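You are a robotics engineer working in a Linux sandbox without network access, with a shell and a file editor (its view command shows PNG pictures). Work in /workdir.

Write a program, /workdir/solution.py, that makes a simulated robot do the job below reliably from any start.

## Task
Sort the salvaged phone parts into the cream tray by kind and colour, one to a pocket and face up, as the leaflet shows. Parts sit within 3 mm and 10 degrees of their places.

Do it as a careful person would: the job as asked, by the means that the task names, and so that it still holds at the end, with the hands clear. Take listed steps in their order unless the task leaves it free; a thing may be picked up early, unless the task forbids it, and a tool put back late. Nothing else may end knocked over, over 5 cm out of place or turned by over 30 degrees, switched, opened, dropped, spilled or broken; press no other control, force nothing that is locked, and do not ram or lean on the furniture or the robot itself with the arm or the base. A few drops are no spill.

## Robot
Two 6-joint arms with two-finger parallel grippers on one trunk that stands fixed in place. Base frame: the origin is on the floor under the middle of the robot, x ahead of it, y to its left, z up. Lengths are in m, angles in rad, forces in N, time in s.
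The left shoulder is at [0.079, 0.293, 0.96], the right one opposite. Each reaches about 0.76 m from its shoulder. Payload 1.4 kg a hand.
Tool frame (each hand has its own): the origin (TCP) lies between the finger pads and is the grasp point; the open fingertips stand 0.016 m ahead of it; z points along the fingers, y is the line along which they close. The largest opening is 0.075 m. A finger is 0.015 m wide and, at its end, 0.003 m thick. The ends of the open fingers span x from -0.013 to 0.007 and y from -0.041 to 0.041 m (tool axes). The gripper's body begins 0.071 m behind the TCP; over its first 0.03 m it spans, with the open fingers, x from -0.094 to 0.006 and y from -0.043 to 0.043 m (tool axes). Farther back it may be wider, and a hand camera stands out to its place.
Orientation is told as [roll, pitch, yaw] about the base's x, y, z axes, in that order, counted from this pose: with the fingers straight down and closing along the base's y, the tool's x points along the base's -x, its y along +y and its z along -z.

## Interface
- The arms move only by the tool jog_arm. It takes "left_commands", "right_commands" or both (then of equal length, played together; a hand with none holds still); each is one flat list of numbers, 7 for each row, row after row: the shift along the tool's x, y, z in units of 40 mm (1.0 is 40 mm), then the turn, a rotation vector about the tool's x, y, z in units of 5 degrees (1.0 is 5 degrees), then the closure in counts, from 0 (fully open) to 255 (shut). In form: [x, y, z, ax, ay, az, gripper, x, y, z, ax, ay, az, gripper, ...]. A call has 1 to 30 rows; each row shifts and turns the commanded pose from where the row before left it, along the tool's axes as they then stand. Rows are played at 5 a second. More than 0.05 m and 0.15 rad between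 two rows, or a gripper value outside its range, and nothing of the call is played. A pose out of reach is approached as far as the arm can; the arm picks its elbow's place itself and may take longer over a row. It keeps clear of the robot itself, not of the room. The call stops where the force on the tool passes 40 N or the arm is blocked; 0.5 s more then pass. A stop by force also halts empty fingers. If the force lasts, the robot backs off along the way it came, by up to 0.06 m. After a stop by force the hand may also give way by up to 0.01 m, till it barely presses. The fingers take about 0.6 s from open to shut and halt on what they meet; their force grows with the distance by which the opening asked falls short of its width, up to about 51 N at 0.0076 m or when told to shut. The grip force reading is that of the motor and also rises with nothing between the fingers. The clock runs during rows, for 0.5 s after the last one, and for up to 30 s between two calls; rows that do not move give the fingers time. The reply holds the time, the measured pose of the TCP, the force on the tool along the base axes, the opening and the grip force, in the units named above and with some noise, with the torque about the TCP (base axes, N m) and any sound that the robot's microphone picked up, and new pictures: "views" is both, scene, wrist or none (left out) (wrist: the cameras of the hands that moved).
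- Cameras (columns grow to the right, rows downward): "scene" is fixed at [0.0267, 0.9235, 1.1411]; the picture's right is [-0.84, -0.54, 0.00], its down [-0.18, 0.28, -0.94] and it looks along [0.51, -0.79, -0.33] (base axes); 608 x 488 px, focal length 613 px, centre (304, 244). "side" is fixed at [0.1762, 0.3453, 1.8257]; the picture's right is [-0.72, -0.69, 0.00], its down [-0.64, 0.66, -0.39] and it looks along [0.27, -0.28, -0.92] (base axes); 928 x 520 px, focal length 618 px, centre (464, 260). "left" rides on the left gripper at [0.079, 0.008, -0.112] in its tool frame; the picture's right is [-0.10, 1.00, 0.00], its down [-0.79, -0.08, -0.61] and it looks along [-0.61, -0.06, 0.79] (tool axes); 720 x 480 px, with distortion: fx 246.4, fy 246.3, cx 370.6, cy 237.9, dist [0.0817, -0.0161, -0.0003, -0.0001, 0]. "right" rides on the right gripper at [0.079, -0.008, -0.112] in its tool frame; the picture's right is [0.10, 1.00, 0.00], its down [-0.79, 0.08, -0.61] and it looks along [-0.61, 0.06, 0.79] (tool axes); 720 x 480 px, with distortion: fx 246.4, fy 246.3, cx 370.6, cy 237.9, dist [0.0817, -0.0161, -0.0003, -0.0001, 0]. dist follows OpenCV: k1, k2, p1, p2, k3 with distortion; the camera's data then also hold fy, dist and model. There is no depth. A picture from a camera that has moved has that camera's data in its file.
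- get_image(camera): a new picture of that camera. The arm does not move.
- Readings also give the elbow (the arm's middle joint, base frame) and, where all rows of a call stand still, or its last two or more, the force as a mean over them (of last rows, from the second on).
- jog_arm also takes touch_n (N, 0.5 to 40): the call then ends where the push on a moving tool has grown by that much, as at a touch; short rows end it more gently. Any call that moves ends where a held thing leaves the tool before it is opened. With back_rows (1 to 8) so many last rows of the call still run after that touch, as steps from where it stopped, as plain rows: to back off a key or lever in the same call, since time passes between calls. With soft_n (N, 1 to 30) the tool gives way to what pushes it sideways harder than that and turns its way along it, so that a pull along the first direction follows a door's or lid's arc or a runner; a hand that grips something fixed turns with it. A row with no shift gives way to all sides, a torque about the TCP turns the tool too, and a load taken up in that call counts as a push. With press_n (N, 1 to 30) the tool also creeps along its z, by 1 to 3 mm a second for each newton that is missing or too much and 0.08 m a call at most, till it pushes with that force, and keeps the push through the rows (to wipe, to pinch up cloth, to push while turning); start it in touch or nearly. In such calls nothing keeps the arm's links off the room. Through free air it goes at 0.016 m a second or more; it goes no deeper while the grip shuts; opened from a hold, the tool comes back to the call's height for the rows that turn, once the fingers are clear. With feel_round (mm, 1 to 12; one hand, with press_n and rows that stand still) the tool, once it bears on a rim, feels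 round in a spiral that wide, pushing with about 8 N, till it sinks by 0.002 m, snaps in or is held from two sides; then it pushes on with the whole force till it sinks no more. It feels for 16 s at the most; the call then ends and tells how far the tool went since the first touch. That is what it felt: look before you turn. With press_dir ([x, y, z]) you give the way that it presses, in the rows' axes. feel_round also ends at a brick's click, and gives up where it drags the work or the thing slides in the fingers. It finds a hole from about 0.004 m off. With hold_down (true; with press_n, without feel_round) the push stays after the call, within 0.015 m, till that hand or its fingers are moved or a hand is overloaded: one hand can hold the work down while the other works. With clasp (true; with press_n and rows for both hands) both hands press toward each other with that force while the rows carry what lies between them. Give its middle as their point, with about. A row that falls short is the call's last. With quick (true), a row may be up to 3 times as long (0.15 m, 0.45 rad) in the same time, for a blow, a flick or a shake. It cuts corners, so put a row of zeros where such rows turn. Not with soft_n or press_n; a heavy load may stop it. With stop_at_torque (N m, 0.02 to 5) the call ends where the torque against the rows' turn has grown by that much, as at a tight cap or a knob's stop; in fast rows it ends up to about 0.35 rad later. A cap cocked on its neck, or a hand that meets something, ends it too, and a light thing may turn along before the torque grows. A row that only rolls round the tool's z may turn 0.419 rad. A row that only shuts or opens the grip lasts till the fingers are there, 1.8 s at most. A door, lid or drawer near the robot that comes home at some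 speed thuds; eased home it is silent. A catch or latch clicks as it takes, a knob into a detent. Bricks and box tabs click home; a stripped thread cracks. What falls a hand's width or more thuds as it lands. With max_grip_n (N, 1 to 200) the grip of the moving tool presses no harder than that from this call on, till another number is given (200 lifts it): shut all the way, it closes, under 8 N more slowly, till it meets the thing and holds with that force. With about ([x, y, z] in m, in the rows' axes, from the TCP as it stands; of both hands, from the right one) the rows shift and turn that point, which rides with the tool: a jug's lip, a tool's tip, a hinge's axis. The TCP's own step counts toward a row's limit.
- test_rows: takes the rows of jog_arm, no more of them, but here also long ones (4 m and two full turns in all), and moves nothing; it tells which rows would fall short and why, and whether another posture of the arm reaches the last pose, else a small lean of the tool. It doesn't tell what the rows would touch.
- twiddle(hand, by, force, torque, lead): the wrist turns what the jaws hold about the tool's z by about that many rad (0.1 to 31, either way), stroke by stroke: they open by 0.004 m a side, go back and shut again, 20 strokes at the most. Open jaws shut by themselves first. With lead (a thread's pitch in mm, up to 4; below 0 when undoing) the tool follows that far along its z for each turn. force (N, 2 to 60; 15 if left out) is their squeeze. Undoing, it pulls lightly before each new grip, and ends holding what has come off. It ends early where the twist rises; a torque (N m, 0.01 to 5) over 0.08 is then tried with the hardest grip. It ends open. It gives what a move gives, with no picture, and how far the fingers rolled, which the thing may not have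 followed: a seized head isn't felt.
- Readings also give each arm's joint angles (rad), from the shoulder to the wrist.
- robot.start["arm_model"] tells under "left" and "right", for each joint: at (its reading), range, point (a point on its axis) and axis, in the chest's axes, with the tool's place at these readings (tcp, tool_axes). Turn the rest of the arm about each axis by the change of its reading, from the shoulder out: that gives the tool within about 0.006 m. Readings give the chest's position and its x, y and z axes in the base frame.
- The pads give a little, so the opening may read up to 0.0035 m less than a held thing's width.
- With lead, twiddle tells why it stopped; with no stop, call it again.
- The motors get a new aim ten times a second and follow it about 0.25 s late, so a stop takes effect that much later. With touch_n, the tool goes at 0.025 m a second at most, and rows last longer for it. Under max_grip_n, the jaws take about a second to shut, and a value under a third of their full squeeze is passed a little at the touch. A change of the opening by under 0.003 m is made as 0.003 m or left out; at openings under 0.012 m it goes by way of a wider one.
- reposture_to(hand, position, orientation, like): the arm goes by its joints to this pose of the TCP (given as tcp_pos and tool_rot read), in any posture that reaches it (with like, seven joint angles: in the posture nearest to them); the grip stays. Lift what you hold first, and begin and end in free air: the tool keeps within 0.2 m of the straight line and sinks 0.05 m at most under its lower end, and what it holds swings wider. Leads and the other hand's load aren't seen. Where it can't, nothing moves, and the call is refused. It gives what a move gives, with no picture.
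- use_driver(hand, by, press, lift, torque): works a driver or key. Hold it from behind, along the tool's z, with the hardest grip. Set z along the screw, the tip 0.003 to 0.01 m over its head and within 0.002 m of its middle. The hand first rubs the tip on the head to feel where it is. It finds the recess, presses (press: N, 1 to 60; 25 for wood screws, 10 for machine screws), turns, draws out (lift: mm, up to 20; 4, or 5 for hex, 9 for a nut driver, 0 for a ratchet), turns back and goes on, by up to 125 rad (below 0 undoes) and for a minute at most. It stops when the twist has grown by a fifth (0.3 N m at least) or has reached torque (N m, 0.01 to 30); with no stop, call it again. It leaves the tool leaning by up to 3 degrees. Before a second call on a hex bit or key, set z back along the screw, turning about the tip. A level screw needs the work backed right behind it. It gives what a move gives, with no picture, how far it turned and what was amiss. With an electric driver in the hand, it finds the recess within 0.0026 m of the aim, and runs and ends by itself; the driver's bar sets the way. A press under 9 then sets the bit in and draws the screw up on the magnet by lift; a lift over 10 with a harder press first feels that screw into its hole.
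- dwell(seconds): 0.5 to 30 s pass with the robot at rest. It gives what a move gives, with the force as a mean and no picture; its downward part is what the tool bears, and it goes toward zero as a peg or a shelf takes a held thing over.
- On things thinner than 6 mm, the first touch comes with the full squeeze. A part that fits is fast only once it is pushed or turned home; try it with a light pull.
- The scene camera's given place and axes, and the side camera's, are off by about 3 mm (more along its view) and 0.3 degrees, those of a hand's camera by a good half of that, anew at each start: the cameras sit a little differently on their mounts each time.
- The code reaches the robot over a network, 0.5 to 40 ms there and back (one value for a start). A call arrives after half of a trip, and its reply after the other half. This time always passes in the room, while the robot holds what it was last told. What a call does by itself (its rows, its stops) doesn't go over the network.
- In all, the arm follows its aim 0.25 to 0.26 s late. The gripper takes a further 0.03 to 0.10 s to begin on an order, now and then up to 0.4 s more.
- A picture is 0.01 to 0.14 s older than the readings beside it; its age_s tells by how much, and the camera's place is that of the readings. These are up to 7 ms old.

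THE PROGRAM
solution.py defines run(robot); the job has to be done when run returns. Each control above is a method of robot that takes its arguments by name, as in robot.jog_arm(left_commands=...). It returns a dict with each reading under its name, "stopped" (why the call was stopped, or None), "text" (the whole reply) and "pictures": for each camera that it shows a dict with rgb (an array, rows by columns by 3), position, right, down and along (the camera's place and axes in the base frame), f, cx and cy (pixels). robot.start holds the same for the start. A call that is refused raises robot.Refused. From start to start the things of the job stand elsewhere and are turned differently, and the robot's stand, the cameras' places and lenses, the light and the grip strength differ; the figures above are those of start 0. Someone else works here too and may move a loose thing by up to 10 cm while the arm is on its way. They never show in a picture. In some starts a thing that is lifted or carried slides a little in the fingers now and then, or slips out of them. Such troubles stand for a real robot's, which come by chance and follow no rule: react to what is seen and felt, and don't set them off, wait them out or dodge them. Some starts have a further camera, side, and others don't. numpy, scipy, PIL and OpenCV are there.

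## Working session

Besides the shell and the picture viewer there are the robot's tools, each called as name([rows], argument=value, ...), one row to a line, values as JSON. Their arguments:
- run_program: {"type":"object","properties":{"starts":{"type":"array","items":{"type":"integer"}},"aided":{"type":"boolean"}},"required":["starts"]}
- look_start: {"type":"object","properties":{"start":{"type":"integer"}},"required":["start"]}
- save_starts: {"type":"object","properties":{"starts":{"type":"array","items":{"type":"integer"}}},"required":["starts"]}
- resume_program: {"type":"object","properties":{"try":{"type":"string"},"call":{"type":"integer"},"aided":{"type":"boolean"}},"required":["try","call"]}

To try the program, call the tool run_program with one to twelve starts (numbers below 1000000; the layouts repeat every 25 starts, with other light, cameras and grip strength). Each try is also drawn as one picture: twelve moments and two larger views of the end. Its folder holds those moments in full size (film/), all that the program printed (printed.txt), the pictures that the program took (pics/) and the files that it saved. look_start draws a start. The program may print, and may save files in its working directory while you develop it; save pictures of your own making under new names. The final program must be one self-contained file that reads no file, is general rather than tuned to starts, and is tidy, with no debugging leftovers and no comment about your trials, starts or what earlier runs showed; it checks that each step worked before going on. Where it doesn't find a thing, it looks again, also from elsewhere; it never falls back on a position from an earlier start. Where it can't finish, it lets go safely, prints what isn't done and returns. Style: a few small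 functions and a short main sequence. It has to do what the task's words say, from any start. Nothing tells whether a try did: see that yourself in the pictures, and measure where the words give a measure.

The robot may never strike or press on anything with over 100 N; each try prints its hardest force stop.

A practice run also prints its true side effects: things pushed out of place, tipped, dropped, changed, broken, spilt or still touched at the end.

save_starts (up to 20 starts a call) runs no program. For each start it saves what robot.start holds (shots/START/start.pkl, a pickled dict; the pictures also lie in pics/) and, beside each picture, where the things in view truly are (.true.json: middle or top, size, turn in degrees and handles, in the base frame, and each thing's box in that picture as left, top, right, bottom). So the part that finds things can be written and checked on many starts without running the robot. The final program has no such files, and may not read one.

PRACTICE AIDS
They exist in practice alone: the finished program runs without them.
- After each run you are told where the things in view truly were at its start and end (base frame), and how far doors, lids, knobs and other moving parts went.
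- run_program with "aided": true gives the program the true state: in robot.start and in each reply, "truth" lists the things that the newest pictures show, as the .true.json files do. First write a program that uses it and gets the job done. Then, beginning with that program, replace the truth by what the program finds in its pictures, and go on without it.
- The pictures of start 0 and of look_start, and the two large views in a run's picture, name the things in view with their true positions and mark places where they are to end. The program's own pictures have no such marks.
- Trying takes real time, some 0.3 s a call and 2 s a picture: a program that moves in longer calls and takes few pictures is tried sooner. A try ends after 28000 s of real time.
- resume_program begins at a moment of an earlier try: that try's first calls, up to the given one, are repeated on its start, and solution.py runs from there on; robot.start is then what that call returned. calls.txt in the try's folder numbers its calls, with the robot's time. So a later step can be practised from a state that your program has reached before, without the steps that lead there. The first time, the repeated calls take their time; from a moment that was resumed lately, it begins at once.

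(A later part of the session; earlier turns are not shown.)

```bash
cd /workdir/dev; cat p3_tray.py p4_arm.py p5_scene.py
```

```text
LABELS = {'blue': (-1.1, -0.6, -0.1), 'green': (-1, -0.4, -1), 'black': (-1.4, -1.3, -1.2),
          'red': (-0.2, -1.3, -1.1), 'yellow': (0, -0.2, -0.8), 'purple': (-0.5, -0.9, -0.1)}
MARKS = np.vstack([placed(pocket.T, pocket.kind.mark) for pocket in POCKETS])


def find_tray(view):
    """The tray's pose in a picture, from its coloured labels, or None."""
    tint = np.log((view.img + 8) / (cv2.medianBlur(view.lens['rgb'], 41) + 8.0))
    count, blobs, stats, centres = cv2.connectedComponentsWithStats((tint.min(2) < -0.45) * view.free)
    pairs = []
    for i in range(1, count):
        if 15 < stats[i, 4] < 1500:
            colour = np.median(tint[blobs == i], 0)
            name = max(LABELS, key=lambda c: colour @ LABELS[c] / norm(LABELS[c]))
            pairs += [(*pocket.T[:3, 3], *centres[i]) for pocket in POCKETS[:12] if pocket.colour == name]
    if len(pairs) < 10:
        return None
    P, uv = np.hsplit(np.array(pairs), [3])
    K = np.array([[view.lens['f'], 0, view.lens['cx']], [0, view.lens['fy'], view.lens['cy']], [0, 0, 1]])
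    dice, best = np.random.default_rng(0), (4, None)
    for _ in range(4000):
        pick = dice.choice(len(P), 3, replace=False)
        for r, t in zip(*cv2.solveP3P(P[pick], uv[pick], K, np.array(view.lens['dist']), cv2.SOLVEPNP_AP3P)[1:]):
            T = view.T @ pose(t.ravel(), turn(np.nan_to_num(r.ravel())))
            if np.trace(T[:3, :3]) > 2.93 and abs(T[2, 3]) < 0.06:
                best = max(best, (np.exp(-((view.pixels(apply(T, P)) - uv) ** 2).sum(1) / 9).sum(), T), key=lambda b: b[0])
    if best[1] is not None:
        T, share, _ = fit(MARKS, best[1], [view], [0.002] * 3 + [0.01] * 3, (6, 3, 2, 1.5))
        return T if share > 0.55 else None


def refind_tray(view, tray, pockets, landmarks):
    """The pose of a tray that has been shifted, from the dark labels and parts on its floor, or None."""
    img, valid = view.from_above(tray[:3, 3], (441, 561))
    brightness = np.log(img.min(2) + 25)
    feature = np.where(valid, np.minimum(brightness - cv2.medianBlur(np.uint8(brightness * 40), 61) / 40, 0), 0)
    yaws = heading(tray) + np.radians(np.arange(-36, 37, 3))
    for T, _ in matches(feature, np.ones_like(valid), FLOOR, pockets, yaws, 0.02)[:3]:
        T, share, _ = fit(placed(inv(tray), landmarks), pose(tray[:3, 3]) @ T, [view], [0.003, 0.003, 0.001, 0.005, 0.005, 0.025], (12, 5, 3, 2, 1.5))
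        if share > 0.48 and view.shows(placed(T @ inv(tray), landmarks)).sum() > 80:
            return flattened(T)


# ---------------------------------------------------------------- arms

JOINTS = [0, 1, 3, 4, 5, 6]
DOWN = np.diag([-1.0, 1.0, -1.0])
TIP, CAMERA = np.array([0.007, 0, 0.016]), np.array([0.079, 0, -0.112])  # the fingers' foremost corner and the camera, in the tool's frame
BELLY = np.array([(-0.092 * t - 0.008, y, 0.015 - 0.083 * t) for t in np.linspace(0.5, 1, 10) for y in np.linspace(-0.045, 0.045, 15)])  # lowest in a backward lean
BULK = np.array([(x, y, z) for x, z in ((0.06, -0.15), (-0.1, -0.1)) for y in (-0.02, 0.02)])  # what comes nearest to the trunk
WIDE, GRIP_FORCE = 0.075, 12
LAG, SAG = np.array([4.5, 18.5, 8.5, 6, 7, 7]) / 1000, np.array([0, 4, 0, 1, 0, 0]) / 1000  # how far friction and weight keep each joint off its aim
SCATTER, BACKLASH = np.array([2, 3, 4.5, 3, 2.5, 2]) / 1000, 0.0033
# An arm's reading errors: six joint offsets, the hand's pose on the wrist, the size of the backlash, the place of the base.
ERROR_SIGMA = np.r_[[0.015] * 6, [0.005] * 3, [0.04] * 3, 0.4, 0.2, 0.2, 0.005]
FOUND = 0.42  # the share of a model's edges that must agree with a picture
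MODEL_NOISE = np.diag(np.square([0.0008] * 3 + [0.0035] * 3))


def hand(tip, yaw=0.0, lean=0.0):
    """The tool's pose with the fingertips at tip, pointing down and, by lean, ahead."""
    R = turn([0, 0, yaw]) @ turn([0, -lean, 0]) @ DOWN
    return pose(np.asarray(tip) - R @ TIP, R)


class Arm:
    """One arm. It learns from its camera where the hand truly is, and allows for friction when it moves."""

    def __init__(self, robot, side):
        self.robot, self.side, self.sign = robot, side, 1 if side == 'left' else -1
        model = robot.start['arm_model'][side]
        chest = pose(robot.start['chest position'], Rotation.from_matrix(np.array(robot.start['chest axes']).T).as_matrix())
        self.zero, self.limits = np.array(model['at'])[JOINTS], np.array(model['range'])[JOINTS]
        self.points, self.axes = apply(chest, np.array(model['point'])[JOINTS]), np.array(model['axis'])[JOINTS] @ chest[:3, :3].T
        self.axes /= norm(self.axes, axis=1, keepdims=True)
        self.tool = chest @ pose(model['tcp'], Rotation.from_matrix(np.array(model['tool_axes']).T).as_matrix())
        self.errors, self.doubt = np.r_[np.zeros(15), -0.727], np.diag(ERROR_SIGMA ** 2)
        self.fix, self.slack, self.opening, self.q, self.parked = np.eye(4), 0.0, WIDE, self.zero, False
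        self.read(robot.start)
        self.aim, self.steps, self.urge, self.mishaps = self.q, 0, np.zeros(6), []
        self.mount = self.given_mount = inv(self.forward(self.q)[0]) @ View(robot.start['pictures'][side]).T

    def forward(self, q):
        T, axes, points = np.eye(4), [], []
        for R, axis, point in zip(turn(self.axes * (q - self.zero)[:, None]), self.axes, self.points):
            axes.append(T[:3, :3] @ axis)
            points.append(apply(T, point))
            T = T @ pose(point - R @ point, R)
        T = T @ self.tool
        return T, np.hstack([np.cross(axes, T[:3, 3] - points), axes]).T

    def model(self, q, slack, errors):
        T, J = self.forward(q + errors[:6] + np.eye(6)[0] * slack * (1 + errors[12]))
        return pose(errors[13:]) @ T @ moved(np.eye(4), errors[6:12]), J

    def true(self, q):
        T, J = self.model(q, self.slack, self.errors)
        return self.fix @ T, J

    @property
    def T(self):
        return self.true(self.q)[0]

    @property
    def base(self):
        return self.errors[13:]

    def solve(self, T, place, q):
        for _ in range(15):
            F, J = place(q)
            e = diff(T, F)
            if abs(e).max() < 2e-5:
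                return q
            d = np.linalg.solve(J.T @ J + 1e-6 * np.eye(6), J.T @ e)
            q = np.clip(q + d / max(1, abs(d).max() / 0.7), *self.limits.T)

    def joints(self, T, margin=0.015):
        """The readings at which the hand is truly at T with the elbow bent, as a straight arm sways. None if out of reach."""
        dx, dy = (T[:3, 3] - self.base - self.points[0])[:2]
        azimuth = np.arctan2(dy, dx)
        roll = (heading(T) - azimuth + np.pi) % (2 * np.pi) - np.pi
        q = self.solve(T, self.true, np.array([-azimuth * self.sign, 0.8, 1.4, 0.5, 1.57, roll * self.sign]))
        if q is not None and q[2] > 0.42 + 2 * margin and (abs(q - self.limits.mean(1)) < np.ptp(self.limits, axis=1) / 2 - margin).all():
            return q

    def strain(self, T):
        """How awkward a pose is: infinite near the leaflet, table or trunk and out of reach, and higher where something went wrong before."""
        beyond = apply(T, TIP)[0] - 0.055
        near_leaflet = abs(T[1, 3]) < 0.25 and np.arcsin(T[0, 2]) < min(0.53, max(9 * beyond, 4 * beyond) - 0.02)
        near_table = T[2, 0] < -0.78 or apply(T, BELLY[-15:])[:, 2].min() < 0.018
        near_trunk = (apply(T, BULK) - self.base)[:, 0].min() < 0.2
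        if near_leaflet or near_table or near_trunk or (q := self.joints(T, 0.12)) is None:
            return np.inf
        limits = (abs(2 * (q - self.limits.mean(1)) / np.ptp(self.limits, axis=1)) ** 4).sum() / 2
        return limits + 0.25 / (q[2] - 0.4) + sum(np.exp(-norm(diff(T, M) * [20, 20, 0, 4, 4, 4]) ** 2) * 0.7 for M in self.mishaps)

    def read(self, reply):
        T = pose(reply[self.side + '_tcp_pos'], Rotation.from_euler('xyz', reply[self.side + '_tool_rot']).as_matrix() @ DOWN)
        q = np.array(reply[self.side + '_joint angles'])[JOINTS]
        F, J = self.forward(q)
        weights = np.array([20, 20, 20, 4, 4, 4])
        q = q + np.linalg.lstsq(np.vstack([J * weights[:, None], np.eye(6)]), np.r_[diff(T, F) * weights, np.zeros(6)], rcond=None)[0]
        self.slack = np.clip(self.slack + self.q[0] - q[0], -BACKLASH, BACKLASH)
        self.q, self.width = q, reply[self.side + '_grip_width']

    def jog(self, steps, **options):
        rows = [float(v) for step in steps for v in (*step, 255 * (1 - self.opening / WIDE))]
        reply = self.robot.jog_arm(**{self.side + '_commands': rows}, views='none', **options)
        self.read(reply)
        if reply['stopped']:
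            self.aim, self.steps = self.q, 0
        return not reply['stopped']

    def drive(self, aim):
        """Takes the commanded pose to that of the joint angles aim, with an even rise or fall. False if the arm was stopped."""
        A, *rough, B = (self.forward(q)[0] for q in np.linspace(self.aim, aim, 7))
        n = int(max(6 * max(map(gap, [A] + rough, rough + [B])) / 0.035, abs(A - B)[2, 3] / 0.012, abs(aim - self.aim).sum() / 0.14)) + 1
        path = [self.forward(q)[0] for q in np.linspace(self.aim, aim, n + 1)]
        path = [raised(T, z - T[2, 3]) for T, z in zip(path, np.linspace(A[2, 3], B[2, 3], n + 1))]
        steps = [diff(inv(a) @ b, np.eye(4)) / ([0.04] * 3 + [np.radians(5)] * 3) for a, b in zip(path, path[1:] + [B])]
        self.aim = aim
        return all(self.jog(steps[i:i + 30]) for i in range(0, len(steps), 30))

    def step(self, change):
        """Turns the joints by change, allowing for their friction, and learns from the result where the robot's own aim lies."""
        way, before = np.sign(change) * (abs(change) > 0.001), self.q
        urge = np.maximum(self.urge * way, 0)
        if not self.drive(self.q + change + way * (LAG + urge) - SAG):
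            return False
        turned = (self.q - before) * way > 0.001
        self.steps, self.urge = self.steps + 1, way * np.minimum(urge + 0.003, 0.018) * ~turned
        self.aim = self.aim + turned * np.clip(self.q + way * LAG - SAG - self.aim, -0.02, 0.02) * max(0.12, 1 / (self.steps + 0.5))
        return True

    def miss(self, T):
        """From the fingertips' pose to theirs at T."""
        return diff(T @ pose(TIP), self.T @ pose(TIP))

    def go(self, T, within=0.008, tries=4):
        if gap(T, self.T) > 0.05:
            self.fix = np.eye(4)
        for _ in range(tries):
            q = self.joints(T)
            if q is None or not self.step(q - self.q):
                return False
            if norm(self.miss(T)[:3]) < within:
                return True
        return False

    def settle(self, T, within, depth, tries=16):
        """Creeps up on T, to within so much sideways and in height. As a joint that turns stops a little off, it turns few of them."""
        weights = 1 / np.array([within, within, depth, 0.05, 0.05, 0.045])
        if norm(self.miss(T)[3:]) > 0.12:
            self.go(raised(T, 0.01))
        for leeway in np.linspace(1, 1.7, tries):
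            F, J = self.true(self.q)
            miss = self.miss(T) * weights
            if max(norm(miss[:2]), *abs(miss[2:])) < leeway:
                return True
            J = np.vstack([J[:3] + np.cross(J[3:].T, F[:3, :3] @ TIP).T, J[3:]]) * weights[:, None]
            changes = [np.linalg.pinv(J * used) @ miss * used for used in list(product((0, 1), repeat=6))[1:]]
            if not self.step(min(changes, key=lambda d: norm(miss - J @ d) ** 2 + norm(J * (SCATTER * (d != 0) + 0.1 * abs(d))) ** 2 / 2)):
                break
        return False

    def shut(self):
        self.opening = 0
        self.jog([np.zeros(6)], max_grip_n=GRIP_FORCE)

    def open(self, by):
        self.opening = min(self.width + by, WIDE)
        self.jog([np.zeros(6)])

    def reckoned(self, view):
        return self.model(view.q, view.slack, self.errors)[0]

    def look(self):
        view = View(self.robot.get_image(camera=self.side)['pictures'][self.side], self.mount, self.width)
        q = self.solve(view.T @ inv(self.given_mount), self.forward, self.q)
        view.q, view.slack = self.q if q is None else q, self.slack
        view.T = self.fix @ self.reckoned(view) @ self.mount
        return view

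    def find_fingers(self, view):
        """Sets where the camera sits on the hand, from the outlines of the open fingers."""
        bare = View(view.lens)
        bare.T = self.given_mount
        T, share, _ = fit(finger_edges(self.width), np.eye(4), [bare], [0.002] * 3 + [0.003] * 3, (9, 3, 2, 1.5))
        if share > 0.6:
            view.T = view.T @ inv(self.mount) @ inv(T) @ self.given_mount
            self.mount = inv(T) @ self.given_mount
        return share > 0.6

    def sight(self, view, landmarks):
        """The hand's pose by the landmarks in a picture, the share of them that agree (None if few are in sight) and the information."""
        centre, steepness = pose((view.T @ inv(self.mount))[:3, 3]), view.steepness(landmarks[:, :3]) * view.shows(landmarks)
        landmarks = landmarks[steepness > np.clip(np.sort(steepness)[-80], 0.25, 0.4)]
        if len(landmarks) < 40:
            return None, None, None
        near, far = (fit(placed(inv(centre), landmarks), centre, [view], np.repeat([0.0025, 0.008], 3) * spread, (*reaches, 5, 3, 2, 1.5))
                     for spread, reaches in ((1, [12]), (2, [20, 8])))
        T, share, H = far if far[1] > max(near[1] + 0.15, 0.5 if len(landmarks) > 100 else 0.65) else near
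        return centre @ inv(T) @ view.T @ inv(self.mount), share, H

    def learn(self, view, seen, H):
        """Updates the reading errors from a picture that showed the hand's pose with information H. False if they can't explain it."""
        noise, errors = inv(H + np.eye(6)) + MODEL_NOISE, self.errors
        for _ in range(4):
            F = self.model(view.q, view.slack, errors)[0]
            J = np.array([diff(self.model(view.q, view.slack, errors + d)[0], F) * 1e5 for d in np.eye(16) * 1e-5]).T
            surprise, weight = diff(seen, F) + J @ (errors - self.errors), inv(J @ self.doubt @ J.T + noise)
            gain = self.doubt @ J.T @ weight
            before, errors = errors, self.errors + gain @ surprise
            if abs(errors - before).max() < 0.005:
                break
        if surprise @ weight @ surprise > 40:
            return False
        self.errors, self.doubt = errors, self.doubt - gain @ J @ self.doubt
        return True

    def adopt(self, view, seen, H):
        """Takes the hand's pose from a picture, as far as that tells it better than the readings."""
        F = self.reckoned(view)
        T = moved(F, np.linalg.solve(H + inv(MODEL_NOISE) / 2, H @ diff(seen, F)))
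        view.T, self.fix = T @ self.mount, T @ inv(F)


# ---------------------------------------------------------------- what is known of the table

SURE = 0.25
WORK_AREA = 0.5  # how far to either side of the tray parts are looked for


class Scene:
    def __init__(self):
        self.tray, self.pockets = np.eye(4), [replace(pocket) for pocket in POCKETS]
        self.parts, self.examined, self.mats, self.surveys = [], [], {}, 0
        self.draw_ground()

    def draw_ground(self):
        self.ground = np.full(MAP, TABLE, np.float32)
        layers = [(poly, T, z) for T in self.mats.values() for poly, z in ((MAT, MAT_TOP), (RIBS[0], RIB_TOP), (RIBS[1], RIB_TOP))]
        layers += [(RIM, self.tray, 0.01), (FLOOR, self.tray, 0)] + [(poly, self.tray, 0.008) for poly in DIVIDERS]
        for pocket in self.pockets:
            x, y = np.array(pocket.kind.size[:2]) / 2
            layers += [(rect(-x - 3, x + 3, -y - 3, y + 3), pocket.T, WALL), (rect(-x - 1, x + 1, -y - 1, y + 1), pocket.T, 0)]
        for poly, T, z in layers:
            paint(self.ground, poly, T, z)

    def height(self, p):
        return self.ground[cells(p)]

    def in_tray(self, T):
        return (abs((inv(self.tray) @ T)[:2, 3]) < RIM.max(0) * MM).all()

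    def was_examined(self, part):
        return any(gap(part.T, T) < 0.03 for T in self.examined)

    def move_tray(self, T):
        for thing in self.pockets + [part for part in self.parts if self.in_tray(part.T)]:
            thing.T = T @ inv(self.tray) @ thing.T
        self.tray = T
        self.draw_ground()

    def locate(self, part, view, spread):
        enough = 0 if part.kind.tumbled else 0.5 if self.in_tray(part.T) else 0.7 if part.kind is MODULE else 0.55
        return locate(part, view, self.ground, spread, enough)

    def seated_unknown(self, view):
        """Parts that seem to lie in pockets that were taken for empty, as find_parts gives them."""
        pockets = [pocket for pocket in self.pockets if not self.filling(pocket) and view.shows_well(pocket)]
        shares = [fit(pocket.edges, pocket.T, [view], RESTING, (5, 3, 2, 1.5))[1] for pocket in pockets]
        return [(replace(pocket, trust=share ** 2), share) for pocket, share in zip(pockets, shares) if share > 0.5]

    def notice(self, view):
        """Adds the parts in a picture. Of two in one place the better sighting stays, and of each sort only the best are taken as sure."""
        module_lost = self.surveys > 0 and self.count(POCKETS[-1]) < 4
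        for part, score in self.seated_unknown(view) + find_parts(view, self.ground, module_lost):
            if abs(part.T[1, 3]) < WORK_AREA and not any(other.hides(part) and other.trust > part.trust for other in self.parts):
                part.T, share = self.locate(part, view, 0.001)
                part.colour, part.trust = colour_of(part.kind, part.T, view), share * max(score, share)
                if part.colour and view.shows_well(part) and part.trust > (SURE if self.was_examined(part) else 0.15):
                    self.parts.append(part)
        for part in sorted(self.forget(lambda part: True), key=lambda part: -part.trust):
            if not any(other.hides(part) for other in self.parts):
                if sum(map(part.like, self.parts)) >= sum(map(part.like, POCKETS)):
                    part.trust = min(part.trust, SURE)
                self.parts.append(part)

    def forget(self, which):
        gone = list(filter(which, self.loose()))
        self.parts = [part for part in self.parts if part not in gone]
        return gone

    def heights(self, without):
        """The ground with the other parts on it."""
        heights = self.ground.copy()
        for part in self.parts:
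            if part is not without and part.trust > SURE:
                top = apply(part.T, part.layer(part.kind.size[2]))
                np.maximum.at(heights, cells(top), top[:, 2].astype(np.float32))
        return heights

    def rooms(self, T):
        """How far beside a part the fingers may come down. In the tray they must not get outside a pocket's walls."""
        return (0.002,) if self.in_tray(T) else (0.005, 0.003)

    def filling(self, pocket):
        return next((part for part in self.parts if part.trust > SURE and part.fills(pocket)), None)

    def count(self, part):
        return sum(other.like(part) and other.trust > SURE for other in self.parts)

    def loose(self):
        seated = [self.filling(pocket) for pocket in self.pockets]
        return [part for part in self.parts if part not in seated]

    def in_the_way(self, part, pocket):
        """A loose part that lies on this part or its pocket, or close beside them."""
        return next((other for other in self.loose() if other is not part and other.trust > SURE and (
            other.touches(pocket, 6) or other.touches(part, 6) and other.kind.size[2] > part.kind.size[2])), None)

    def cover(self):
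        """A module on or beside a rib, where it might lie on another part."""
        modules = [part for part in self.loose() if part.kind.tall and part.trust > SURE and not self.in_tray(part.T)
                   and np.isclose(self.height(apply(part.T, part.layer(0, 12))), RIB_TOP).any()]
        return max(modules, key=lambda part: part.T[2, 3], default=None)

    def landmarks(self):
        pairs = [(self.filling(pocket), pocket) for pocket in self.pockets]
        return np.vstack([placed(part.T, part.edges[::3]) if part else placed(pocket.T, pocket.kind.mark) for part, pocket in pairs])

    def dark_patches(self):
        """The outlines of the labels and parts in the pockets, in the tray's frame."""
        shapes = [pocket.kind.tinted if self.filling(pocket) else pocket.kind.mark[:, :2] / MM for pocket in self.pockets]
        return [shape + pocket.T[:2, 3] / MM for shape, pocket in zip(shapes, POCKETS)]
```

```bash
cd /workdir/dev; cat p6_plan.py p7_moves.py
```

```text
# ---------------------------------------------------------------- choosing grips

HOVER = 0.03
OVER = -0.87
LEANS = np.radians([-27, -20, -12, 0, 8, 16, 22, 27, 32, 36, 39, 43, 50])
PAD = np.array([(0.007 - u * (0.015 + 0.022 * t), 0, 0.016 - 0.001 * u - 0.029 * t)
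                for u in np.linspace(0, 1, 31) for t in np.linspace(0, 0.4, 25)])  # the end of a finger's pad, in the tool's frame
RESTS = sorted(product((-0.155, -0.1, -0.03), np.arange(-0.36, 0.4, 0.035)), key=lambda p: abs(p[1]) + 2 * p[0])  # where parts may wait


@dataclass
class Grip:
    arm: Arm
    kind: Kind
    lean: float
    quarter: int  # quarter turns of the hand against the part

    @property
    def width(self):
        return self.kind.size[1 - self.quarter % 2] * MM

    def on(self, T, slide=0):
        """The hand's pose on a part at T, with the middle of what the slanting fingertips touch at the part's gripping point."""
        kind, across = self.kind, self.quarter % 2
        H = hand([0, 0, 0], 0, self.lean)
        x, _, z = apply(H, PAD).T
        touching = x[z < z.min() + (3 if kind.tall else 2.5) * MM]
        if T[2, 2] > (0.93 if kind.tall else 0.97):
            middle = np.array([0, 0, kind.size[2] * MM / 2])
            T = level(apply(T, middle) - middle, heading(T))
        point = level(np.r_[kind.grip_at, 0] * np.eye(3)[across] * MM, self.quarter * np.pi / 2)
        return T @ point @ pose([slide - (touching.min() + touching.max()) / 2, 0, kind.tips[0] * MM - z.min()]) @ H

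    def headroom(self, heights, H, room):
        """The least height of the hand and its camera over what lies under them, as these close from room beside the part."""
        t, u, v = np.meshgrid([0, 0.06, 0.15, 0.3, 0.5, 0.8], np.linspace(0, 1, 12), np.linspace(0, 1, 7))
        x, y = 0.008 - u * (0.017 + 0.022 * t), self.width / 2 + 0.001 + v * (room + 0.003 + 0.0055 * t)
        P = apply(H, np.vstack([np.stack([x, side * y, 0.016 - 0.03 * t], -1).reshape(-1, 3) for side in (1, -1)]))
        P = np.vstack([P, apply(H, BELLY), apply(H, CAMERA) + np.c_[disc(0.02), np.full(16, -0.016)]])
        return (P[:, 2] - heights[cells(P)]).min()

    def around(self, T, heights, rooms):
        """For picking a part up: a price, the hand's pose, how far what lies there holds the hand up, and the room beside each finger."""
        options = []
        for room, slide in product(rooms, (0, -0.003, 0.003)):
            H = self.on(T, slide)
            lift = max(0, -self.headroom(heights, H, room))
            too_high = max(0, apply(inv(T) @ raised(H, lift), PAD)[:, 2].min() - self.kind.tips[1] * MM)
            options.append((100 * lift + 1000 * too_high + 150 * (0.005 - room) + 100 * abs(slide), H, lift, room))
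        return min(options, key=lambda option: option[0])


def hovering(H):
    """The pose over H in which the fingers are clear of everything and the camera has a fair view of what lies under them."""
    return raised(H, max(0, HOVER - apply(H, np.vstack([PAD, BELLY]))[:, 2].min(), 0.1 - apply(H, CAMERA)[2]))


def grips(arms, kind, T, surroundings=None, across=False, exact=False):
    """The grips with which a part can be set down at T or, given its surroundings, picked up there, with their prices."""
    found = {}
    for arm, lean, quarter in product(arms, LEANS, range(0, 4, 1 if across or kind.symmetry > 1 else 2)):
        grip = Grip(arm, kind, lean, quarter)
        H = grip.on(T)
        if (strain := arm.strain(H)) < np.inf and arm.strain(hovering(H)) < np.inf:
            key = arm, lean, quarter * (kind.symmetry == 1)
            price = strain + lean ** 2 / 2 + 0.4 * (lean < 0) + (3 + 12 * exact) * max(0, lean - 0.62) + 0.1 * arm.parked + key[2] % 2
            if surroundings:
                face_on = unit(apply(hovering(H), CAMERA) - T[:3, 3]) @ T[:3, 2]
                price += grip.around(T, *surroundings)[0] + 20 * (H[:3, 1] @ T[:3, 2]) ** 2 + 12 * H[2, 1] ** 2 + 10 * max(0, 0.55 - face_on)
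            found[key] = min(found.get(key, (np.inf,)), (price, grip), key=lambda f: f[0])
    return found


def link(picks, places):
    """The cheapest way to carry a part: its price, and the grips as they stand to the part at the two ends."""
    ways = [(picks[key][0] + places[key][0], picks[key][1], places[key][1]) for key in picks if key in places]
    return min(ways, key=lambda way: way[0], default=(np.inf, None, None))


def free_rests(heights):
    """Level places with room around them, on the table or a mat."""
    around = (np.c_[disc(0.034, n=60), np.zeros(60)] * np.linspace(0, 1, 12)[:, None, None]).reshape(-1, 3)
    grounds = [(p, heights[cells(around + [*p, 0])]) for p in RESTS]
    return [pose([*p, z[0]]) for p, z in grounds if np.ptp(z) < MM and z[0] < -2 * MM]


def turning_over(arms, kind):
    """The grips that let a tumbled part go once it has been taken with the greatest lean: a module a quarter turn on, a flat part beyond upright."""
    lean, quarters = (-0.65, [0]) if kind.tall else (OVER, [0, 2])
    return {(arm, LEANS[-1], quarter): (0, Grip(arm, kind, lean, quarter)) for arm, quarter in product(arms, quarters)}


def plan(arms, scene, part, pocket):
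    """The next move toward a pocket, or aside if that is None: two grips and where it ends. Where one grip won't do, it ends on the table."""
    kind, heights = part.kind, scene.heights(part)
    here = heights, scene.rooms(part.T)
    across = kind.symmetry == 1 and min((price for price, _ in grips(arms, kind, part.T, here).values()), default=np.inf) > 2.5
    picks, places = grips(arms, kind, part.T, here, across), {}
    if pocket:
        places = turning_over(arms, kind) if kind.tumbled else grips(arms, kind, pocket.T, exact=True)
    best = *link(picks, places), pocket
    rests = [T for T in free_rests(heights) if gap(T, part.T) > 0.03 and (pocket or abs(T[1, 3]) > 0.07)]
    for tried, rest in enumerate(sorted(rests, key=lambda T: 0 if pocket else gap(T, part.T) + T[0, 3])[:8]):
        if best[0] < 3.5 + tried or not picks:
            break
        for yaw in np.radians(range(0, 360 // kind.symmetry, 45)):
            spot = replace(part, T=rest @ level([0, 0, 0], yaw))
            there = grips(arms, kind, spot.T, (heights, scene.rooms(spot.T)) if kind.tumbled else None, across)
            price, *first = link(picks, there)
            best = min(best, (price + (link(there, places)[0] + 0.5 if pocket else 0), *first, spot), key=lambda way: way[0])
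    return best[1:]


# ---------------------------------------------------------------- looking

def rise(arm):
    if (hovering(arm.T) - arm.T)[2, 3] < 0.008:
        return True
    if arm.joints(hovering(arm.T)) is None:
        return arm.step(np.array([0, -0.07, 0.02, 0, 0, 0]))
    return arm.go(hovering(arm.T))


def travel(arm, H):
    return rise(arm) and arm.go(hovering(H), 0.006)


def park(arm):
    if not arm.parked:
        rise(arm)
        arm.parked = arm.go(hand(arm.base + [0.3, 0.45 * arm.sign, 0.86]), 0.03)


def take_turn(arms, arm):
    for other in arms:
        if other is not arm:
            park(other)
    arm.parked = False


def observe(arm, scene):
    """A picture, placed by the tray if that is in sight. What the arm's errors can't explain is a shift of the tray."""
    view = arm.look()
    seen, share, H = arm.sight(view, scene.landmarks())
    if share is not None and share < FOUND and view.T[2, 3] > 0.07:
        T = refind_tray(view, scene.tray, scene.dark_patches(), scene.landmarks())
        if T is not None:
            scene.move_tray(T)
            seen, share, H = arm.sight(view, scene.landmarks())
    view.placed = share is not None and share > FOUND
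    if view.placed:
        if not arm.learn(view, seen, H):
            shift = flattened(arm.reckoned(view)) @ inv(flattened(seen))
            scene.move_tray(shift @ scene.tray)
            seen = shift @ seen
        arm.adopt(view, seen, H)
    return view


def track(part, view, scene, *spreads):
    """Updates a part's pose from a close picture. False if it isn't there. Glare may take its colour away, but gives it no other."""
    for spread in spreads:
        T, share = scene.locate(part, view, spread)
        colour = colour_of(part.kind, T, view)
        if share > (0.38 if part.kind is not MODULE else 0.42 if colour else 0.58) and colour in (part.colour, 'black', None):
            part.T, part.trust = T, share * 0.8
            return True
    return False


def calibrate(arm):
    """Finds the tray with this arm's camera, and so where the hand truly is."""
    for x, y, z in ((0.42, 0.05 + 0.08 * arm.sign, 0.93), (0.40, 0.05, 0.86), (0.36, 0.1 * arm.sign, 0.9), (0.46, 0.14 * arm.sign, 0.9)):
        arm.go(hand(arm.base + [x, y, z], 0, 0.15), 0.02)
        view = arm.look()
        T = find_tray(view) if arm.find_fingers(view) else None
        if T is not None:
            view.T = inv(T) @ view.T
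            seen, share, H = arm.sight(view, MARKS)
            if share and share > FOUND and arm.learn(view, seen, H):
                return True
    return False


def look_down(arm, scene, spots, yaw=0, height=0.06):
    """Pictures from over these spots on the table."""
    views = []
    for x, y in spots:
        poses = [hovering(hand([max(x, arm.base[0] + 0.26), y, height], yaw, lean)) for lean in LEANS[LEANS >= 0]]
        H = min(poses, key=lambda H: arm.strain(H) + H[0, 2])
        if arm.strain(H) < np.inf and rise(arm):
            arm.opening = WIDE
            views += [observe(arm, scene)] if arm.go(H, 0.012) else []
    return views


def examine(arms, scene, T):
    """Looks closely at a place from three sides, and learns anew what lies there."""
    arm = arms[int(T[1, 3] < -0.04)]
    take_turn(arms, arm)
    views = [view for yaw in (0, 0.7, -0.7) for view in look_down(arm, scene, [T[:2, 3]], yaw, 0.04)]
    scene.forget(lambda part: gap(part.T, T) < 0.03)
    scene.examined.append(T)
    for view in views:
        scene.notice(view)


def survey(arm, scene):
    """Looks over this arm's half of the table, each time from other places, for its mat and the parts."""
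    shift, yaw = ((0, 0), (0.025, 0.6), (-0.025, -0.6))[scene.surveys % 3]
    rows = enumerate((0.03, 0.2, 0.36) if arm.sign > 0 else (-0.09, -0.26, -0.42))
    spots = [(x, y + shift) for k, y in rows for x in np.linspace(-0.17 - shift, 0.63 + arm.base[0] if k else 0.04, 4 if k else 3)[::(-1) ** k]]
    views = look_down(arm, scene, spots, yaw)
    mat = find_mat(views)
    if mat is not None:
        scene.mats[arm.side] = mat
        scene.draw_ground()
    for view in views:
        scene.notice(view)


def search_table(arms, scene):
    scene.forget(lambda part: True)
    for arm in sorted(arms, key=lambda arm: arm.parked):
        take_turn(arms, arm)
        survey(arm, scene)
    scene.surveys += 1


def check_tray(arms, scene):
    """Looks at each seated part again, and more closely unless most pictures show it well seated."""
    views = []
    for arm in sorted(arms, key=lambda arm: arm.parked):
        take_turn(arms, arm)
        spots = [apply(scene.tray, np.array([x, y, 0]))[:2] for y in ((0.11, 0.02) if arm.sign > 0 else (-0.1,)) for x in (-0.07, 0.04)]
        views += look_down(arm, scene, spots)
    for pocket in scene.pockets:
        if part := scene.filling(pocket):
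            clear = sorted((view for view in views if view.placed and view.shows_well(pocket)), key=lambda view: gap(view.T, pocket.T))
            votes = [track(seen := copy(part), view, scene, 0.001) and seen.fills(pocket) for view in clear[:3]]
            if 2 * sum(votes) <= len(votes):
                scene.parts.remove(part)
                examine(arms, scene, pocket.T)


# ---------------------------------------------------------------- moving parts

class Failed(Exception):
    pass


def need(condition, trouble):
    if not condition:
        raise Failed(trouble)


def holding(grip):
    return grip.arm.opening == 0 and abs(grip.arm.width - grip.width + 0.001) < 0.003


def in_hand(part, grip, view, guess):
    """The held part's pose in the tool's frame. It is looked for farther off if it seems to have slid."""
    view = copy(view)
    view.T, fits = grip.arm.mount, []
    for spread in (1, 4):
        sigma = np.array([0.001, 0.0005 / spread, 0.001, 0.015, 0.04, 0.015]) * spread
        fits.append(fit(part.edges, guess, [view], sigma, (5 * spread, 5, 3, 2, 1.5)))
    held, share, _ = fits[int(fits[1][1] > max(0.5, fits[0][1] + 0.12))]
    need(share > 0.22, 'it is not seen in the hand')
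    return held


def squared(held):
    """A part's pose in the tool's frame after the fingers have centred it and turned it square to their pads."""
    side = max((held[:3, i] * s for i in (0, 1) for s in (1, -1)), key=lambda axis: axis[1])
    return pose(held[:3, 3] * [1, 0, 1], turn(np.cross(side, [0, 1, 0])) @ held[:3, :3])


def levelling(arm, H, held):
    """The hand's axes near the pose H that bring a part which has pivoted between the pads as near to level as the arm allows."""
    tilt = np.cross((H @ held)[:3, 2], [0, 0, 1]) @ H[:3, 1]
    poses = [H @ pose(TIP) @ pose(np.zeros(3), turn([0, share * tilt, 0])) @ pose(-TIP) for share in (1, 0.7, 0.4) if abs(tilt) > 0.15]
    return next((T for T in poses if arm.strain(T) < np.inf), H)[:3, :3]


def pick(scene, part, grip):
    """Lifts a part and gives its pose in the hand."""
    arm = grip.arm
    _, H, lift, room = grip.around(part.T, scene.heights(part), scene.rooms(part.T))
    arm.opening = grip.width + 2 * room
    need(travel(arm, H), 'the hand did not get there')
    need(track(part, observe(arm, scene), scene, 0.004, 0.008), 'it is not there')
    need(part in scene.loose() or scene.was_examined(part), 'it is in its pocket after all')
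    for close in (False, True):
        if close and unit(apply(arm.T, CAMERA) - part.T[:3, 3]) @ part.T[:3, 2] > 0.45:
            track(part, observe(arm, scene), scene, 0.002)
        error = part.T[2, 3] - scene.height(part.T[:3, 3])
        if abs(error) < 0.004 and part.T[2, 2] > 0.997 and not scene.in_tray(part.T):
            part.T, arm.fix = raised(part.T, -error), raised(arm.fix, -error)
        _, H, lift, _ = grip.around(part.T, scene.heights(part), [room])
        above, within = (0.003 * (lift > 0), 0.0003 + room / 4) if close else (0.01, 0.003)
        need(arm.settle(raised(H, lift + above), within, 0.001 + above / 5), 'the hand did not settle')
    for _ in range(3 * (lift > 0)):
        arm.go(raised(H, lift - 0.002 * (not part.kind.tall)), tries=1)
        if arm.miss(H)[2] + lift > -0.001:
            break
    held = squared(inv(arm.T) @ part.T)
    arm.shut()
    need(holding(grip), 'the fingers missed it')
    part.trust = 0
    need(rise(arm), 'it slipped')
    return held


def place(scene, part, grip, held, goal):
    """Lets the held part go as low over its goal as the fingers can, and looks how it lies."""
    arm, exact = grip.arm, goal in scene.pockets
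    for higher in (0, 0.02, 0.04):
        H = raised(hovering(grip.on(goal.T)), higher)
        need(travel(arm, H) and holding(grip), 'it did not get there')
        view = observe(arm, scene)
        if seen := not exact or view.placed and gap(grip.on(goal.T), H) < 0.01:
            break
    need(seen, 'the tray is not seen')
    held = in_hand(part, grip, view, held)
    R = levelling(arm, grip.on(goal.T), held)
    if R[:, 2] @ arm.T[:3, 2] < 0.995:
        need(travel(arm, pose(goal.T[:3, 3] - R @ held[:3, 3], R)), 'it did not get there')
    for attempt in range(6):
        above, within = 0.005 * (attempt == 0), 0.0009 + 0.0001 * attempt if exact else 0.005
        H = pose(goal.T[:3, 3] - R @ held[:3, 3], R)
        lowest = apply(H @ held, np.c_[part.outline() * MM, np.zeros(24)])[:, 2].min() - goal.T[2, 3]
        H = raised(H, max(0.0025 - grip.headroom(scene.heights(part), H, 0.004), 0.002 - lowest))
        if there := norm(arm.miss(H)[:2]) < within and abs(arm.miss(H)[2]) < (0.002 if exact else 0.003):
            break
        arm.settle(raised(H, above), 0.6 * within + above / 5, 0.0012 + above / 5)
        need(holding(grip), 'it slipped')
        if exact:
            observe(arm, scene)
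    need(there, 'the hand did not settle')
    let_go(scene, part, arm, held)
    need(track(part, observe(arm, scene), scene, 0.004), 'it is not where it was put')


def let_go(scene, part, arm, held):
    part.T = flattened(arm.T @ held, scene.height((arm.T @ held)[:3, 3]))
    arm.open(0.007)
    rise(arm)


def put_down(scene, part, grip):
    """Lets go of what the hand holds as low as it can, at a free place if it can get to one."""
    arm, heights = grip.arm, scene.heights(part)
    poses = [grip.on(T @ level([0, 0, 0], yaw)) for T in free_rests(heights) for yaw in np.radians(range(0, 360, 30))]
    H = min(poses, key=lambda H: arm.strain(hovering(H)) - 200 * grip.headroom(heights, H, 0.003) + 2 * gap(H, np.eye(4)), default=arm.T)
    if arm.strain(hovering(H)) < np.inf and travel(arm, H):
        observe(arm, scene)
    arm.settle(raised(arm.T, 0.003 - grip.headroom(heights, arm.T, 0.003)), 0.005, 0.002)
    let_go(scene, part, arm, inv(grip.on(np.eye(4))))


def give_up(scene, part, grip):
    """Frees the hand after a mishap, and notes its pose so that the next try goes another way."""
    arm = grip.arm
    arm.mishaps.append(arm.T)
    if arm.opening == 0:
        arm.shut()
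        if part.trust == 0 and arm.width > 0.005:
            put_down(scene, part, grip)
        else:
            part.T = flattened(arm.T @ pose(TIP))
            arm.open(0.007)


def carry(arms, scene, part, pocket):
    """Takes a part one move toward its pocket, or aside. After a mishap it lets go safely and finds out where things are."""
    first, last, goal = plan(arms, scene, part, pocket if part.T[2, 2] > 0.95 else None)
    origin = part.T
    try:
        need(first, 'no grip reaches it')
        take_turn(arms, first.arm)
        held = pick(scene, part, first)
        if part.kind.tumbled and goal is pocket:
            put_down(scene, part, last)
            find_again(arms, scene, part)
        else:
            place(scene, part, last, held, goal)
    except Failed as trouble:
        print(f'Trouble with a {part}: {trouble}.')
        if first:
            give_up(scene, part, last)
        find_again(arms, scene, part)
    if not pocket and gap(part.T, origin) > 0.01:
        examine(arms, scene, origin)


def find_again(arms, scene, part):
    """Looks for a part where it was last, and failing that on the whole table."""
    if part in scene.loose():
        scene.parts.remove(part)
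        known = scene.count(part)
        examine(arms, scene, part.T)
        if scene.count(part) <= known:
            search_table(arms, scene)


def fill(arms, scene, pocket):
    part = None
    for _ in range(10):
        if scene.filling(pocket) or scene.surveys > 8:
            return
        if part not in scene.loose():
            alike = [part for part in scene.loose() if part.like(pocket)]
            part = min(alike, key=lambda part: gap(part.T, pocket.T) - 20 * min(part.trust, 0.33), default=None)
        if part and part.trust <= SURE:
            examine(arms, scene, part.T)
        elif other := scene.in_the_way(part, pocket) if part else pocket.kind is not MODULE and scene.cover():
            carry(arms, scene, other, None)
        elif part:
            carry(arms, scene, part, pocket)
        else:
            search_table(arms, scene)


def run(robot):
    scene, arms = Scene(), [Arm(robot, side) for side in ('left', 'right')]
    for arm in arms:
        take_turn(arms, arm)
        if not calibrate(arm):
            print('Not done: the tray was not found, so no part was sorted.')
            return
        survey(arm, scene)
    scene.surveys += 1
    for _ in range(3):
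        for pocket in scene.pockets:
            fill(arms, scene, pocket)
        check_tray(arms, scene)
        empty = [str(pocket) for pocket in scene.pockets if not scene.filling(pocket)]
        if not empty:
            break
    for arm in arms:
        park(arm)
    print(f'Not done: no {", ".join(empty)} in its pocket.' if empty else 'All parts are in their pockets.')
```

```bash
cd /workdir/dev; cat log.py lib.py flip.py sm.sh nt.sh n1.py n5.py n6.py n4.py; ls ../tries 2>/dev/null | tail -30; ls ..
```

```text
# ================================================================ development wrapper
import pickle, sys, time
np.set_printoptions(precision=1,suppress=True,linewidth=200)
class Cut(Exception): pass
class Recorder:
    def __init__(s,robot):
        s.r=robot;s.start=robot.start;s.Refused=robot.Refused;s.log=[];s.views=[];s.notes=open('notes.txt','w');s.scenes=[];s.locs=[];s.hands=[]
    def __getattr__(s,name):
        def call(**k):
            if len(s.log)>1500: raise Cut()
            o=getattr(s.r,name)(**k)
            s.log.append((name,k,{**o,'pictures':{c:{a:b for a,b in p.items() if a!='rgb'} for c,p in o.get('pictures',{}).items()}}))
            if o.get("stopped"): note('   STOPPED',str(o['stopped'])[:150])
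            elif 'sound' in o['text'] or 'heard' in o['text']: note('   SOUND',[l for l in o['text'].split('\n') if 'sound' in l or 'heard' in l])
            return o
        return call
    def save(s):
        pickle.dump((s.start,s.log),open('log.pkl','wb'))
        pickle.dump([(i,a.side,a.mount,w,v.T,getattr(v,'share',0),n) for i,a,w,v,n in s.views],open('views.pkl','wb'))
        pickle.dump((s.locs,s.hands),open('locs.pkl','wb'));pickle.dump(s.scenes,open('scenes.pkl','wb'));s.notes.close()
REC=None
def note(*a): print(len(REC.log),*a,file=REC.notes,flush=True)
def mm(T,O=np.eye(4)): return diff(T,O)*1e3
def wrap(owner,name):
    def deco(f):
        g=globals() if owner is None else None
        old=g[name] if g else getattr(owner,name)
        new=lambda *a,**k:f(old,*a,**k)
        g.__setitem__(name,new) if g else setattr(owner,name,new)
    return deco
class Light: pass
def kn(k): return 'side' if k is ON_ITS_SIDE else 'down' if k is FACE_DOWN else k.name
@wrap(Arm,'look')
def _(old,a):
    r=REC
    for k,e in enumerate(r.views[:-30]):
        if isinstance(e[3],View): l=Light();l.T=e[3].T;l.share=getattr(e[3],'share',0);r.views[k]=(*e[:3],l,e[4])
    v=old(a);v.i=len(r.log)-1;v.share=None
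    r.views.append((v.i,a,a.width,v,sys._getframe(3).f_code.co_name));return v
@wrap(Arm,'sight')
def _(old,a,v,L):
    o=old(a,v,L);v.share=o[1] and round(float(o[1]),2);v.jump='' if o[0] is None else mm(o[0],a.reckoned(v))[:3];return o
@wrap(Scene,'move_tray')
def _(old,s,T):
    note('TRAY MOVED',mm(T));old(s,T)
@wrap(None,'refind_tray')
def _(old,*a):
    t=time.time();o=old(*a);note('   refind',o is not None,'share',a[0].share,round(time.time()-t,1),'s view',a[0].i);return o
@wrap(None,'observe')
def _(old,a,s):
    v=old(a,s)
    if sys._getframe(2).f_code.co_name=='place': note('   obs',v.share,v.jump)
    return v
@wrap(Arm,'settle')
def _(old,a,T,*p,**k):
    n=len(REC.log);o=old(a,T,*p,**k);note('   settle',o,len(REC.log)-n,-a.miss(T)*1e3);return o
@wrap(Arm,'go')
def _(old,a,T,*p,**k):
    o=old(a,T,*p,**k)
    if not o: note('   go failed',a.joints(T) is None,-a.miss(T)*1e3)
    return o
@wrap(Arm,'shut')
def _(old,a):
    old(a);note('   shut',round(a.width*1e3,1),'tip',apply(a.T,TIP)*1e3)
@wrap(None,'locate')
def _(old,part,v,*p):
    kind,T=part.kind,part.T;S,s=old(part,v,*p)
    if sys._getframe(3).f_code.co_name=='notice': return S,s
    REC.locs.append((v.i,kn(kind),part.colour,T,p[1],S,s));note('   locate',kn(kind),colour_of(kind,S,v),'share',round(s,2),'moved',mm(S,T)[[0,1,2,5]],'z',round(S[2,3]*1e3,1),'tilt',round(np.degrees(np.arccos(min(1,S[2,2]))),1),'| loc',v.share,v.jump,'view',v.i);return S,s
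_fit=fit
@wrap(None,'fit')
def _(old,*a):
    global FITS
    FITS=FITS[-1:]+[old(*a)];return FITS[-1]
FITS=[]
@wrap(None,'in_hand')
def _(old,part,g,v,guess):
    REC.hands.append((v.i,kn(part.kind),part.colour,guess))
    try: return old(part,g,v,guess)
    finally: note('   in hand',mm(FITS[0][0],guess),round(FITS[0][1],2),'wide',mm(FITS[1][0],guess)[[0,2,4]],round(FITS[1][1],2),'view',v.i)
@wrap(None,'plan')
def _(old,arms,scene,part,goal):
    t=time.time();o=a,b,end=old(arms,scene,part,goal)
    note('PLAN',kn(part.kind) if part.kind.tumbled else part,mm(part.T),round(part.trust,2),a and (a.arm.side,round(np.degrees(a.lean)),a.quarter,b.quarter),'to',end is not None and mm(end.T)[[0,1,5]],'s',round(time.time()-t,1))
    REC.scenes.append((len(REC.log),dict(scene.mats),scene.tray,[(kn(p.kind),p.colour,p.T,p.trust) for p in scene.parts]));return o
@wrap(None,'let_go')
def _(old,scene,part,arm,held):
    T=arm.T@held;g=min(scene.pockets,key=lambda p:gap(p.T,T))
    if scene.in_tray(T): note('   RELEASE',part,mm(T,g.T),'tip z',round(apply(arm.T,TIP)[2]*1e3,1))
    old(scene,part,arm,held)
@wrap(None,'place')
def _(old,scene,part,grip,held,goal):
    old(scene,part,grip,held,goal);note('   LIES',part,mm(part.T,goal.T),scene.in_tray(goal.T) and ('seated' if part not in scene.loose() else 'NOT SEATED'))
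@wrap(None,'need')
def _(old,c,t):
    if not c: note('FAILED',t)
    old(c,t)
@wrap(None,'survey')
def _(old,arm,scene):
    note('SURVEY',arm.side);old(arm,scene)
    note('   mats',{k:mm(T)[[0,1,5]] for k,T in scene.mats.items()})
    for p in scene.loose():
        if p.T[1,3]*arm.sign>-.03 and p.trust>.15: note('   seen',kn(p.kind) if p.kind.tumbled else p,mm(p.T),round(p.trust,2))
@wrap(None,'examine')
def _(old,arms,scene,T):
    note('EXAMINE',mm(T)[:3]);old(arms,scene,T)
    for p in scene.parts:
        if gap(p.T,T)<.04 or gap(p.T,T)<.12 and p.trust>SURE and p in scene.loose(): note('   there',kn(p.kind) if p.kind.tumbled else p,mm(p.T),round(p.trust,2),p not in scene.loose())
@wrap(None,'check_tray')
def _(old,arms,scene):
    note('CHECK');old(arms,scene)
    for k in scene.pockets:
        p=min(scene.parts,key=lambda p:gap(p.T,k.T));note('   FINAL',k,p,mm(p.T,k.T),round(p.trust,2),p.fills(k))
    note('   base',[(a.side,a.base*1e3,a.errors[0]*1e3) for a in arms])
@wrap(None,'run')
def _(old,robot):
    global REC
    REC=Recorder(robot);t=time.time()
    try: old(REC)
    except Cut: print('CUT')
    finally: note('END',round(time.time()-t),'s');REC.save()
import pickle,glob,time,sys,os
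from mont import mont
from replay import Replay
exec(''.join(open(f).read() for f in sorted(glob.glob('/workdir/dev/p[0-9]_*.py'))))
np.set_printoptions(precision=1,suppress=True,linewidth=200)
def load(d,sel=lambda i,n:True):
    r=Replay(d);V=[]
    for i,side,mount,w,T,share,n in pickle.load(open(r.d+'/views.pkl','rb')):
        if not sel(i,n): continue
        v=View(r.reply(i)['pictures'][side],mount,w);v.T,v.i,v.side,v.share,v.by,v.mount=T,i,side,share,n,mount;V.append(v)
    return V
def u8(im): return np.ascontiguousarray(np.clip(im[...,::-1],0,255).astype(np.uint8))
def stitch(V,z=.004,shape=(521,1021)):
    best=None
    for v in V:
        im,ok=v.from_above(np.array([0,0,z]),shape)
        xs,ys=((np.arange(n)-n//2)*MM for n in shape);D=v.T[:3,3]-np.stack(np.broadcast_arrays(xs[:,None],ys,z),-1)
        w=ok*D[...,2]/norm(D,axis=2)**3
        if best is None: best,out=w,im*ok[...,None]
        m=w>best;out[m]=im[m];best=np.maximum(best,w)
    return u8(out[::-1,::-1])
def draw(im,v,E,T,c=(0,255,0),s=1):
    P=E[:,:3].copy();facing=((apply(inv(T),v.T[:3,3])-P)*np.cross(E[:,3:6],[0,0,1])).sum(1)>0;P[:,2]-=facing*E[:,6]
    for p in v.pixels(apply(T,P)): cv2.circle(im,tuple(((p+.5)*s-.5).round().astype(int)),0 if s<3 else 1,c,-1)
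def crop(v,p,half=45,s=4,models=()):
    im=u8(cv2.resize(v.lens['rgb'],None,fx=s,fy=s,interpolation=cv2.INTER_CUBIC))
    for E,T,c in models: draw(im,v,E,T,c,s)
    c=v.pixels(np.asarray(p));return cv2.getRectSubPix(im,(2*half*s,)*2,(float(round(c[0]*s)),float(round(c[1]*s))))
KINDS={k.name:k for k in (BOARD,HOLDER,BEZEL,MODULE)};KINDS.update(side=ON_ITS_SIDE,down=FACE_DOWN)
def kn(k): return next(n for n in KINDS if KINDS[n] is k)
def scene_at(d,i):
    sc=pickle.load(open(glob.glob('/workdir/runs/'+d)[0]+'/scenes.pkl','rb'))
    _,mats,tray,parts=[s for s in sc if s[0]<=i][-1];S=Scene();S.mats=mats;S.move_tray(tray);S.parts=[Part(KINDS[k],c,T,t) for k,c,T,t in parts];return S
def tilt(T): return round(float(np.degrees(np.arccos(min(1,T[2,2])))),1)


def mess(arms, scene, part, lean):
    global OVER
    OVER = np.radians(lean)
    part.kind = replace(part.kind, tumbled=True)
    for _ in range(3):
        first, last, goal = plan(arms, scene, part, scene.pockets[0])
        if not first: return
        take_turn(arms, first.arm)
        try:
            held = pick(scene, part, first)
            if goal is scene.pockets[0]:
                put_down(scene, part, last)
                note('MESS', part, lean, mm(part.T), 'hand', mm(first.arm.T, pose([0, 0, 0], DOWN)))
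                arm = arms[int(part.T[1, 3] < -0.04)]; take_turn(arms, arm)
                for yaw in (0, 0.7, -0.7): look_down(arm, scene, [part.T[:2, 3]], yaw, 0.04)
                part.trust = 1; part.done = True
                return
            place(scene, part, last, held, goal)
        except Failed: give_up(scene, part, last); part.done = True; return


def run(robot):
    scene, arms = Scene(), [Arm(robot, side) for side in ('left', 'right')]
    for arm in arms:
        take_turn(arms, arm); calibrate(arm); survey(arm, scene)
    scene.surveys += 1
    for k, kind in enumerate([BOARD, HOLDER, BEZEL] * 3):
        parts = [p for p in scene.loose() if p.kind is kind and p.trust > SURE]
        done = [p.colour for p in scene.loose() if p.kind.name == kind.name and p.kind.tumbled]
        mess(arms, scene, min(parts, key=lambda p: (p.colour in done) + abs(p.T[0, 3] - .05)), (-50, -55, -45)[k // 3])
    for arm in arms: park(arm)
#!/bin/sh
# short summary
for d in /workdir/runs/$1; do echo "== $d"; grep "FAILED\|STOPPED\|SOUND\|NOT SEATED\|TRAY MOVED\|SURVEY\|EXAMINE\|CHECK\|END\|settle False\|go failed\|FINAL.*False" $d/notes.txt | sed 's/  */ /g; s/\[ /[/g' | cut -c1-110 | head -${2:-40}; done
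#!/bin/sh
# usage: nt.sh run [from] [to]
grep -v "   seen\|settle True" /workdir/runs/$1/notes.txt | sed 's/  */ /g; s/\[ /[/g' | awk -v a=${2:-0} -v b=${3:-99999} '$1>=a && $1<=b' | cut -c1-150
from lib import *
import re
# verdicts of the nearest views in the last tray check
for d in sorted(glob.glob('../runs/'+sys.argv[1])):
    d=os.path.basename(d);txt=open('../runs/'+d+'/notes.txt').read()
    cs=[int(x) for x in re.findall(r'^(\d+) CHECK',txt,re.M)]
    if not cs: continue
    for c in cs:
        V=[v for v in load(d,lambda i,n:c<=i<=c+16) if v.share and v.share>FOUND]
        S=scene_at(d,c)
        tm=[l for l in txt.split('\n') if 'TRAY MOVED' in l and int(l.split()[0])<=c+16]
        if tm:
            a=np.array(tm[-1].split('[')[1].split(']')[0].split(),float)*MM;S.move_tray(level(a[:3],a[5]))
        out=[]
        for k in S.pockets:
            clear=sorted((v for v in V if v.shows_well(k)),key=lambda v:gap(v.T,k.T))[:3];r=''
            for v in clear:
                p=replace(k);ok=track(p,v,S,0.001);r+='?' if not ok else '+' if p.fills(k) else '-'
            if r!='+++': out.append(f'{k}:{r}')
        print(d,c,len(V),out,flush=True)
from lib import *
# rectified patches of all holders that were located
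out=[]
xs,ys=np.arange(-9,9.1,.25),np.arange(0,20.1,.25)
G=np.stack(np.meshgrid(xs,ys,1.5),-1)[:,:,0]*MM
for d in sorted(glob.glob('../runs/'+sys.argv[1])):
    d=os.path.basename(d);locs,_=pickle.load(open('../runs/'+d+'/locs.pkl','rb'))
    L=[l for l in locs if l[1]=='holder' and l[6]>.45];ids={l[0] for l in L}
    V={v.i:v for v in load(d,lambda i,n:i in ids)}
    for l in L:
        v=V[l[0]];T=l[5]
        out.append((d,v.i,v.by,l[2],T,apply(inv(T),v.T[:3,3]),sample(v.img,v.pixels(apply(T,G))).astype(np.float16)))
pickle.dump(out,open(sys.argv[2],'wb'));print(len(out))
from lib import *
D=sum((pickle.load(open(f,'rb')) for f in ('a.pkl','b.pkl','c.pkl')),[])
rng=np.random.default_rng(1);ims=[]
dn=[e for e in D if e[0]=='031_start78' and e[3]=='purple' and e[1]>434 and e[4][1,3]<-.1]
for e in dn[:12]+[D[k] for k in rng.choice(len(D),72)]:
    p=e[6].astype(np.float32);p=p/np.median(p[25:55,22:50].max(2))*150
    im=cv2.resize(u8(p),None,fx=1.7,fy=1.7);cv2.putText(im,e[0][-2:]+' '+str(e[1]),(3,12),0,.4,(0,0,0));ims.append(im)
mont(ims,12,'m1.png')
from lib import *
import re
ims=[]
for d in sys.argv[1:]:
    d=os.path.basename(glob.glob('../runs/'+d)[0])
    for l in open('../runs/'+d+'/notes.txt'):
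        if 'MESS' in l and 'hand' in l:
            i=int(l.split()[0]);p=np.array(l.split('[')[1].split(']')[0].split(),float)[:3]*MM
            if p[2]>0: continue
            for v in load(d,lambda k,n:i<=k<i+8)[:2]:
                im=crop(v,p,90,2);cv2.putText(im,f'{v.i} '+l.split('MESS')[1].split('[')[0],(3,14),0,.5,(255,255,255));ims.append(im)
mont(ims,4,'m1.png')
__pycache__
dev
pics
runs
shots
solution.py
start0
```

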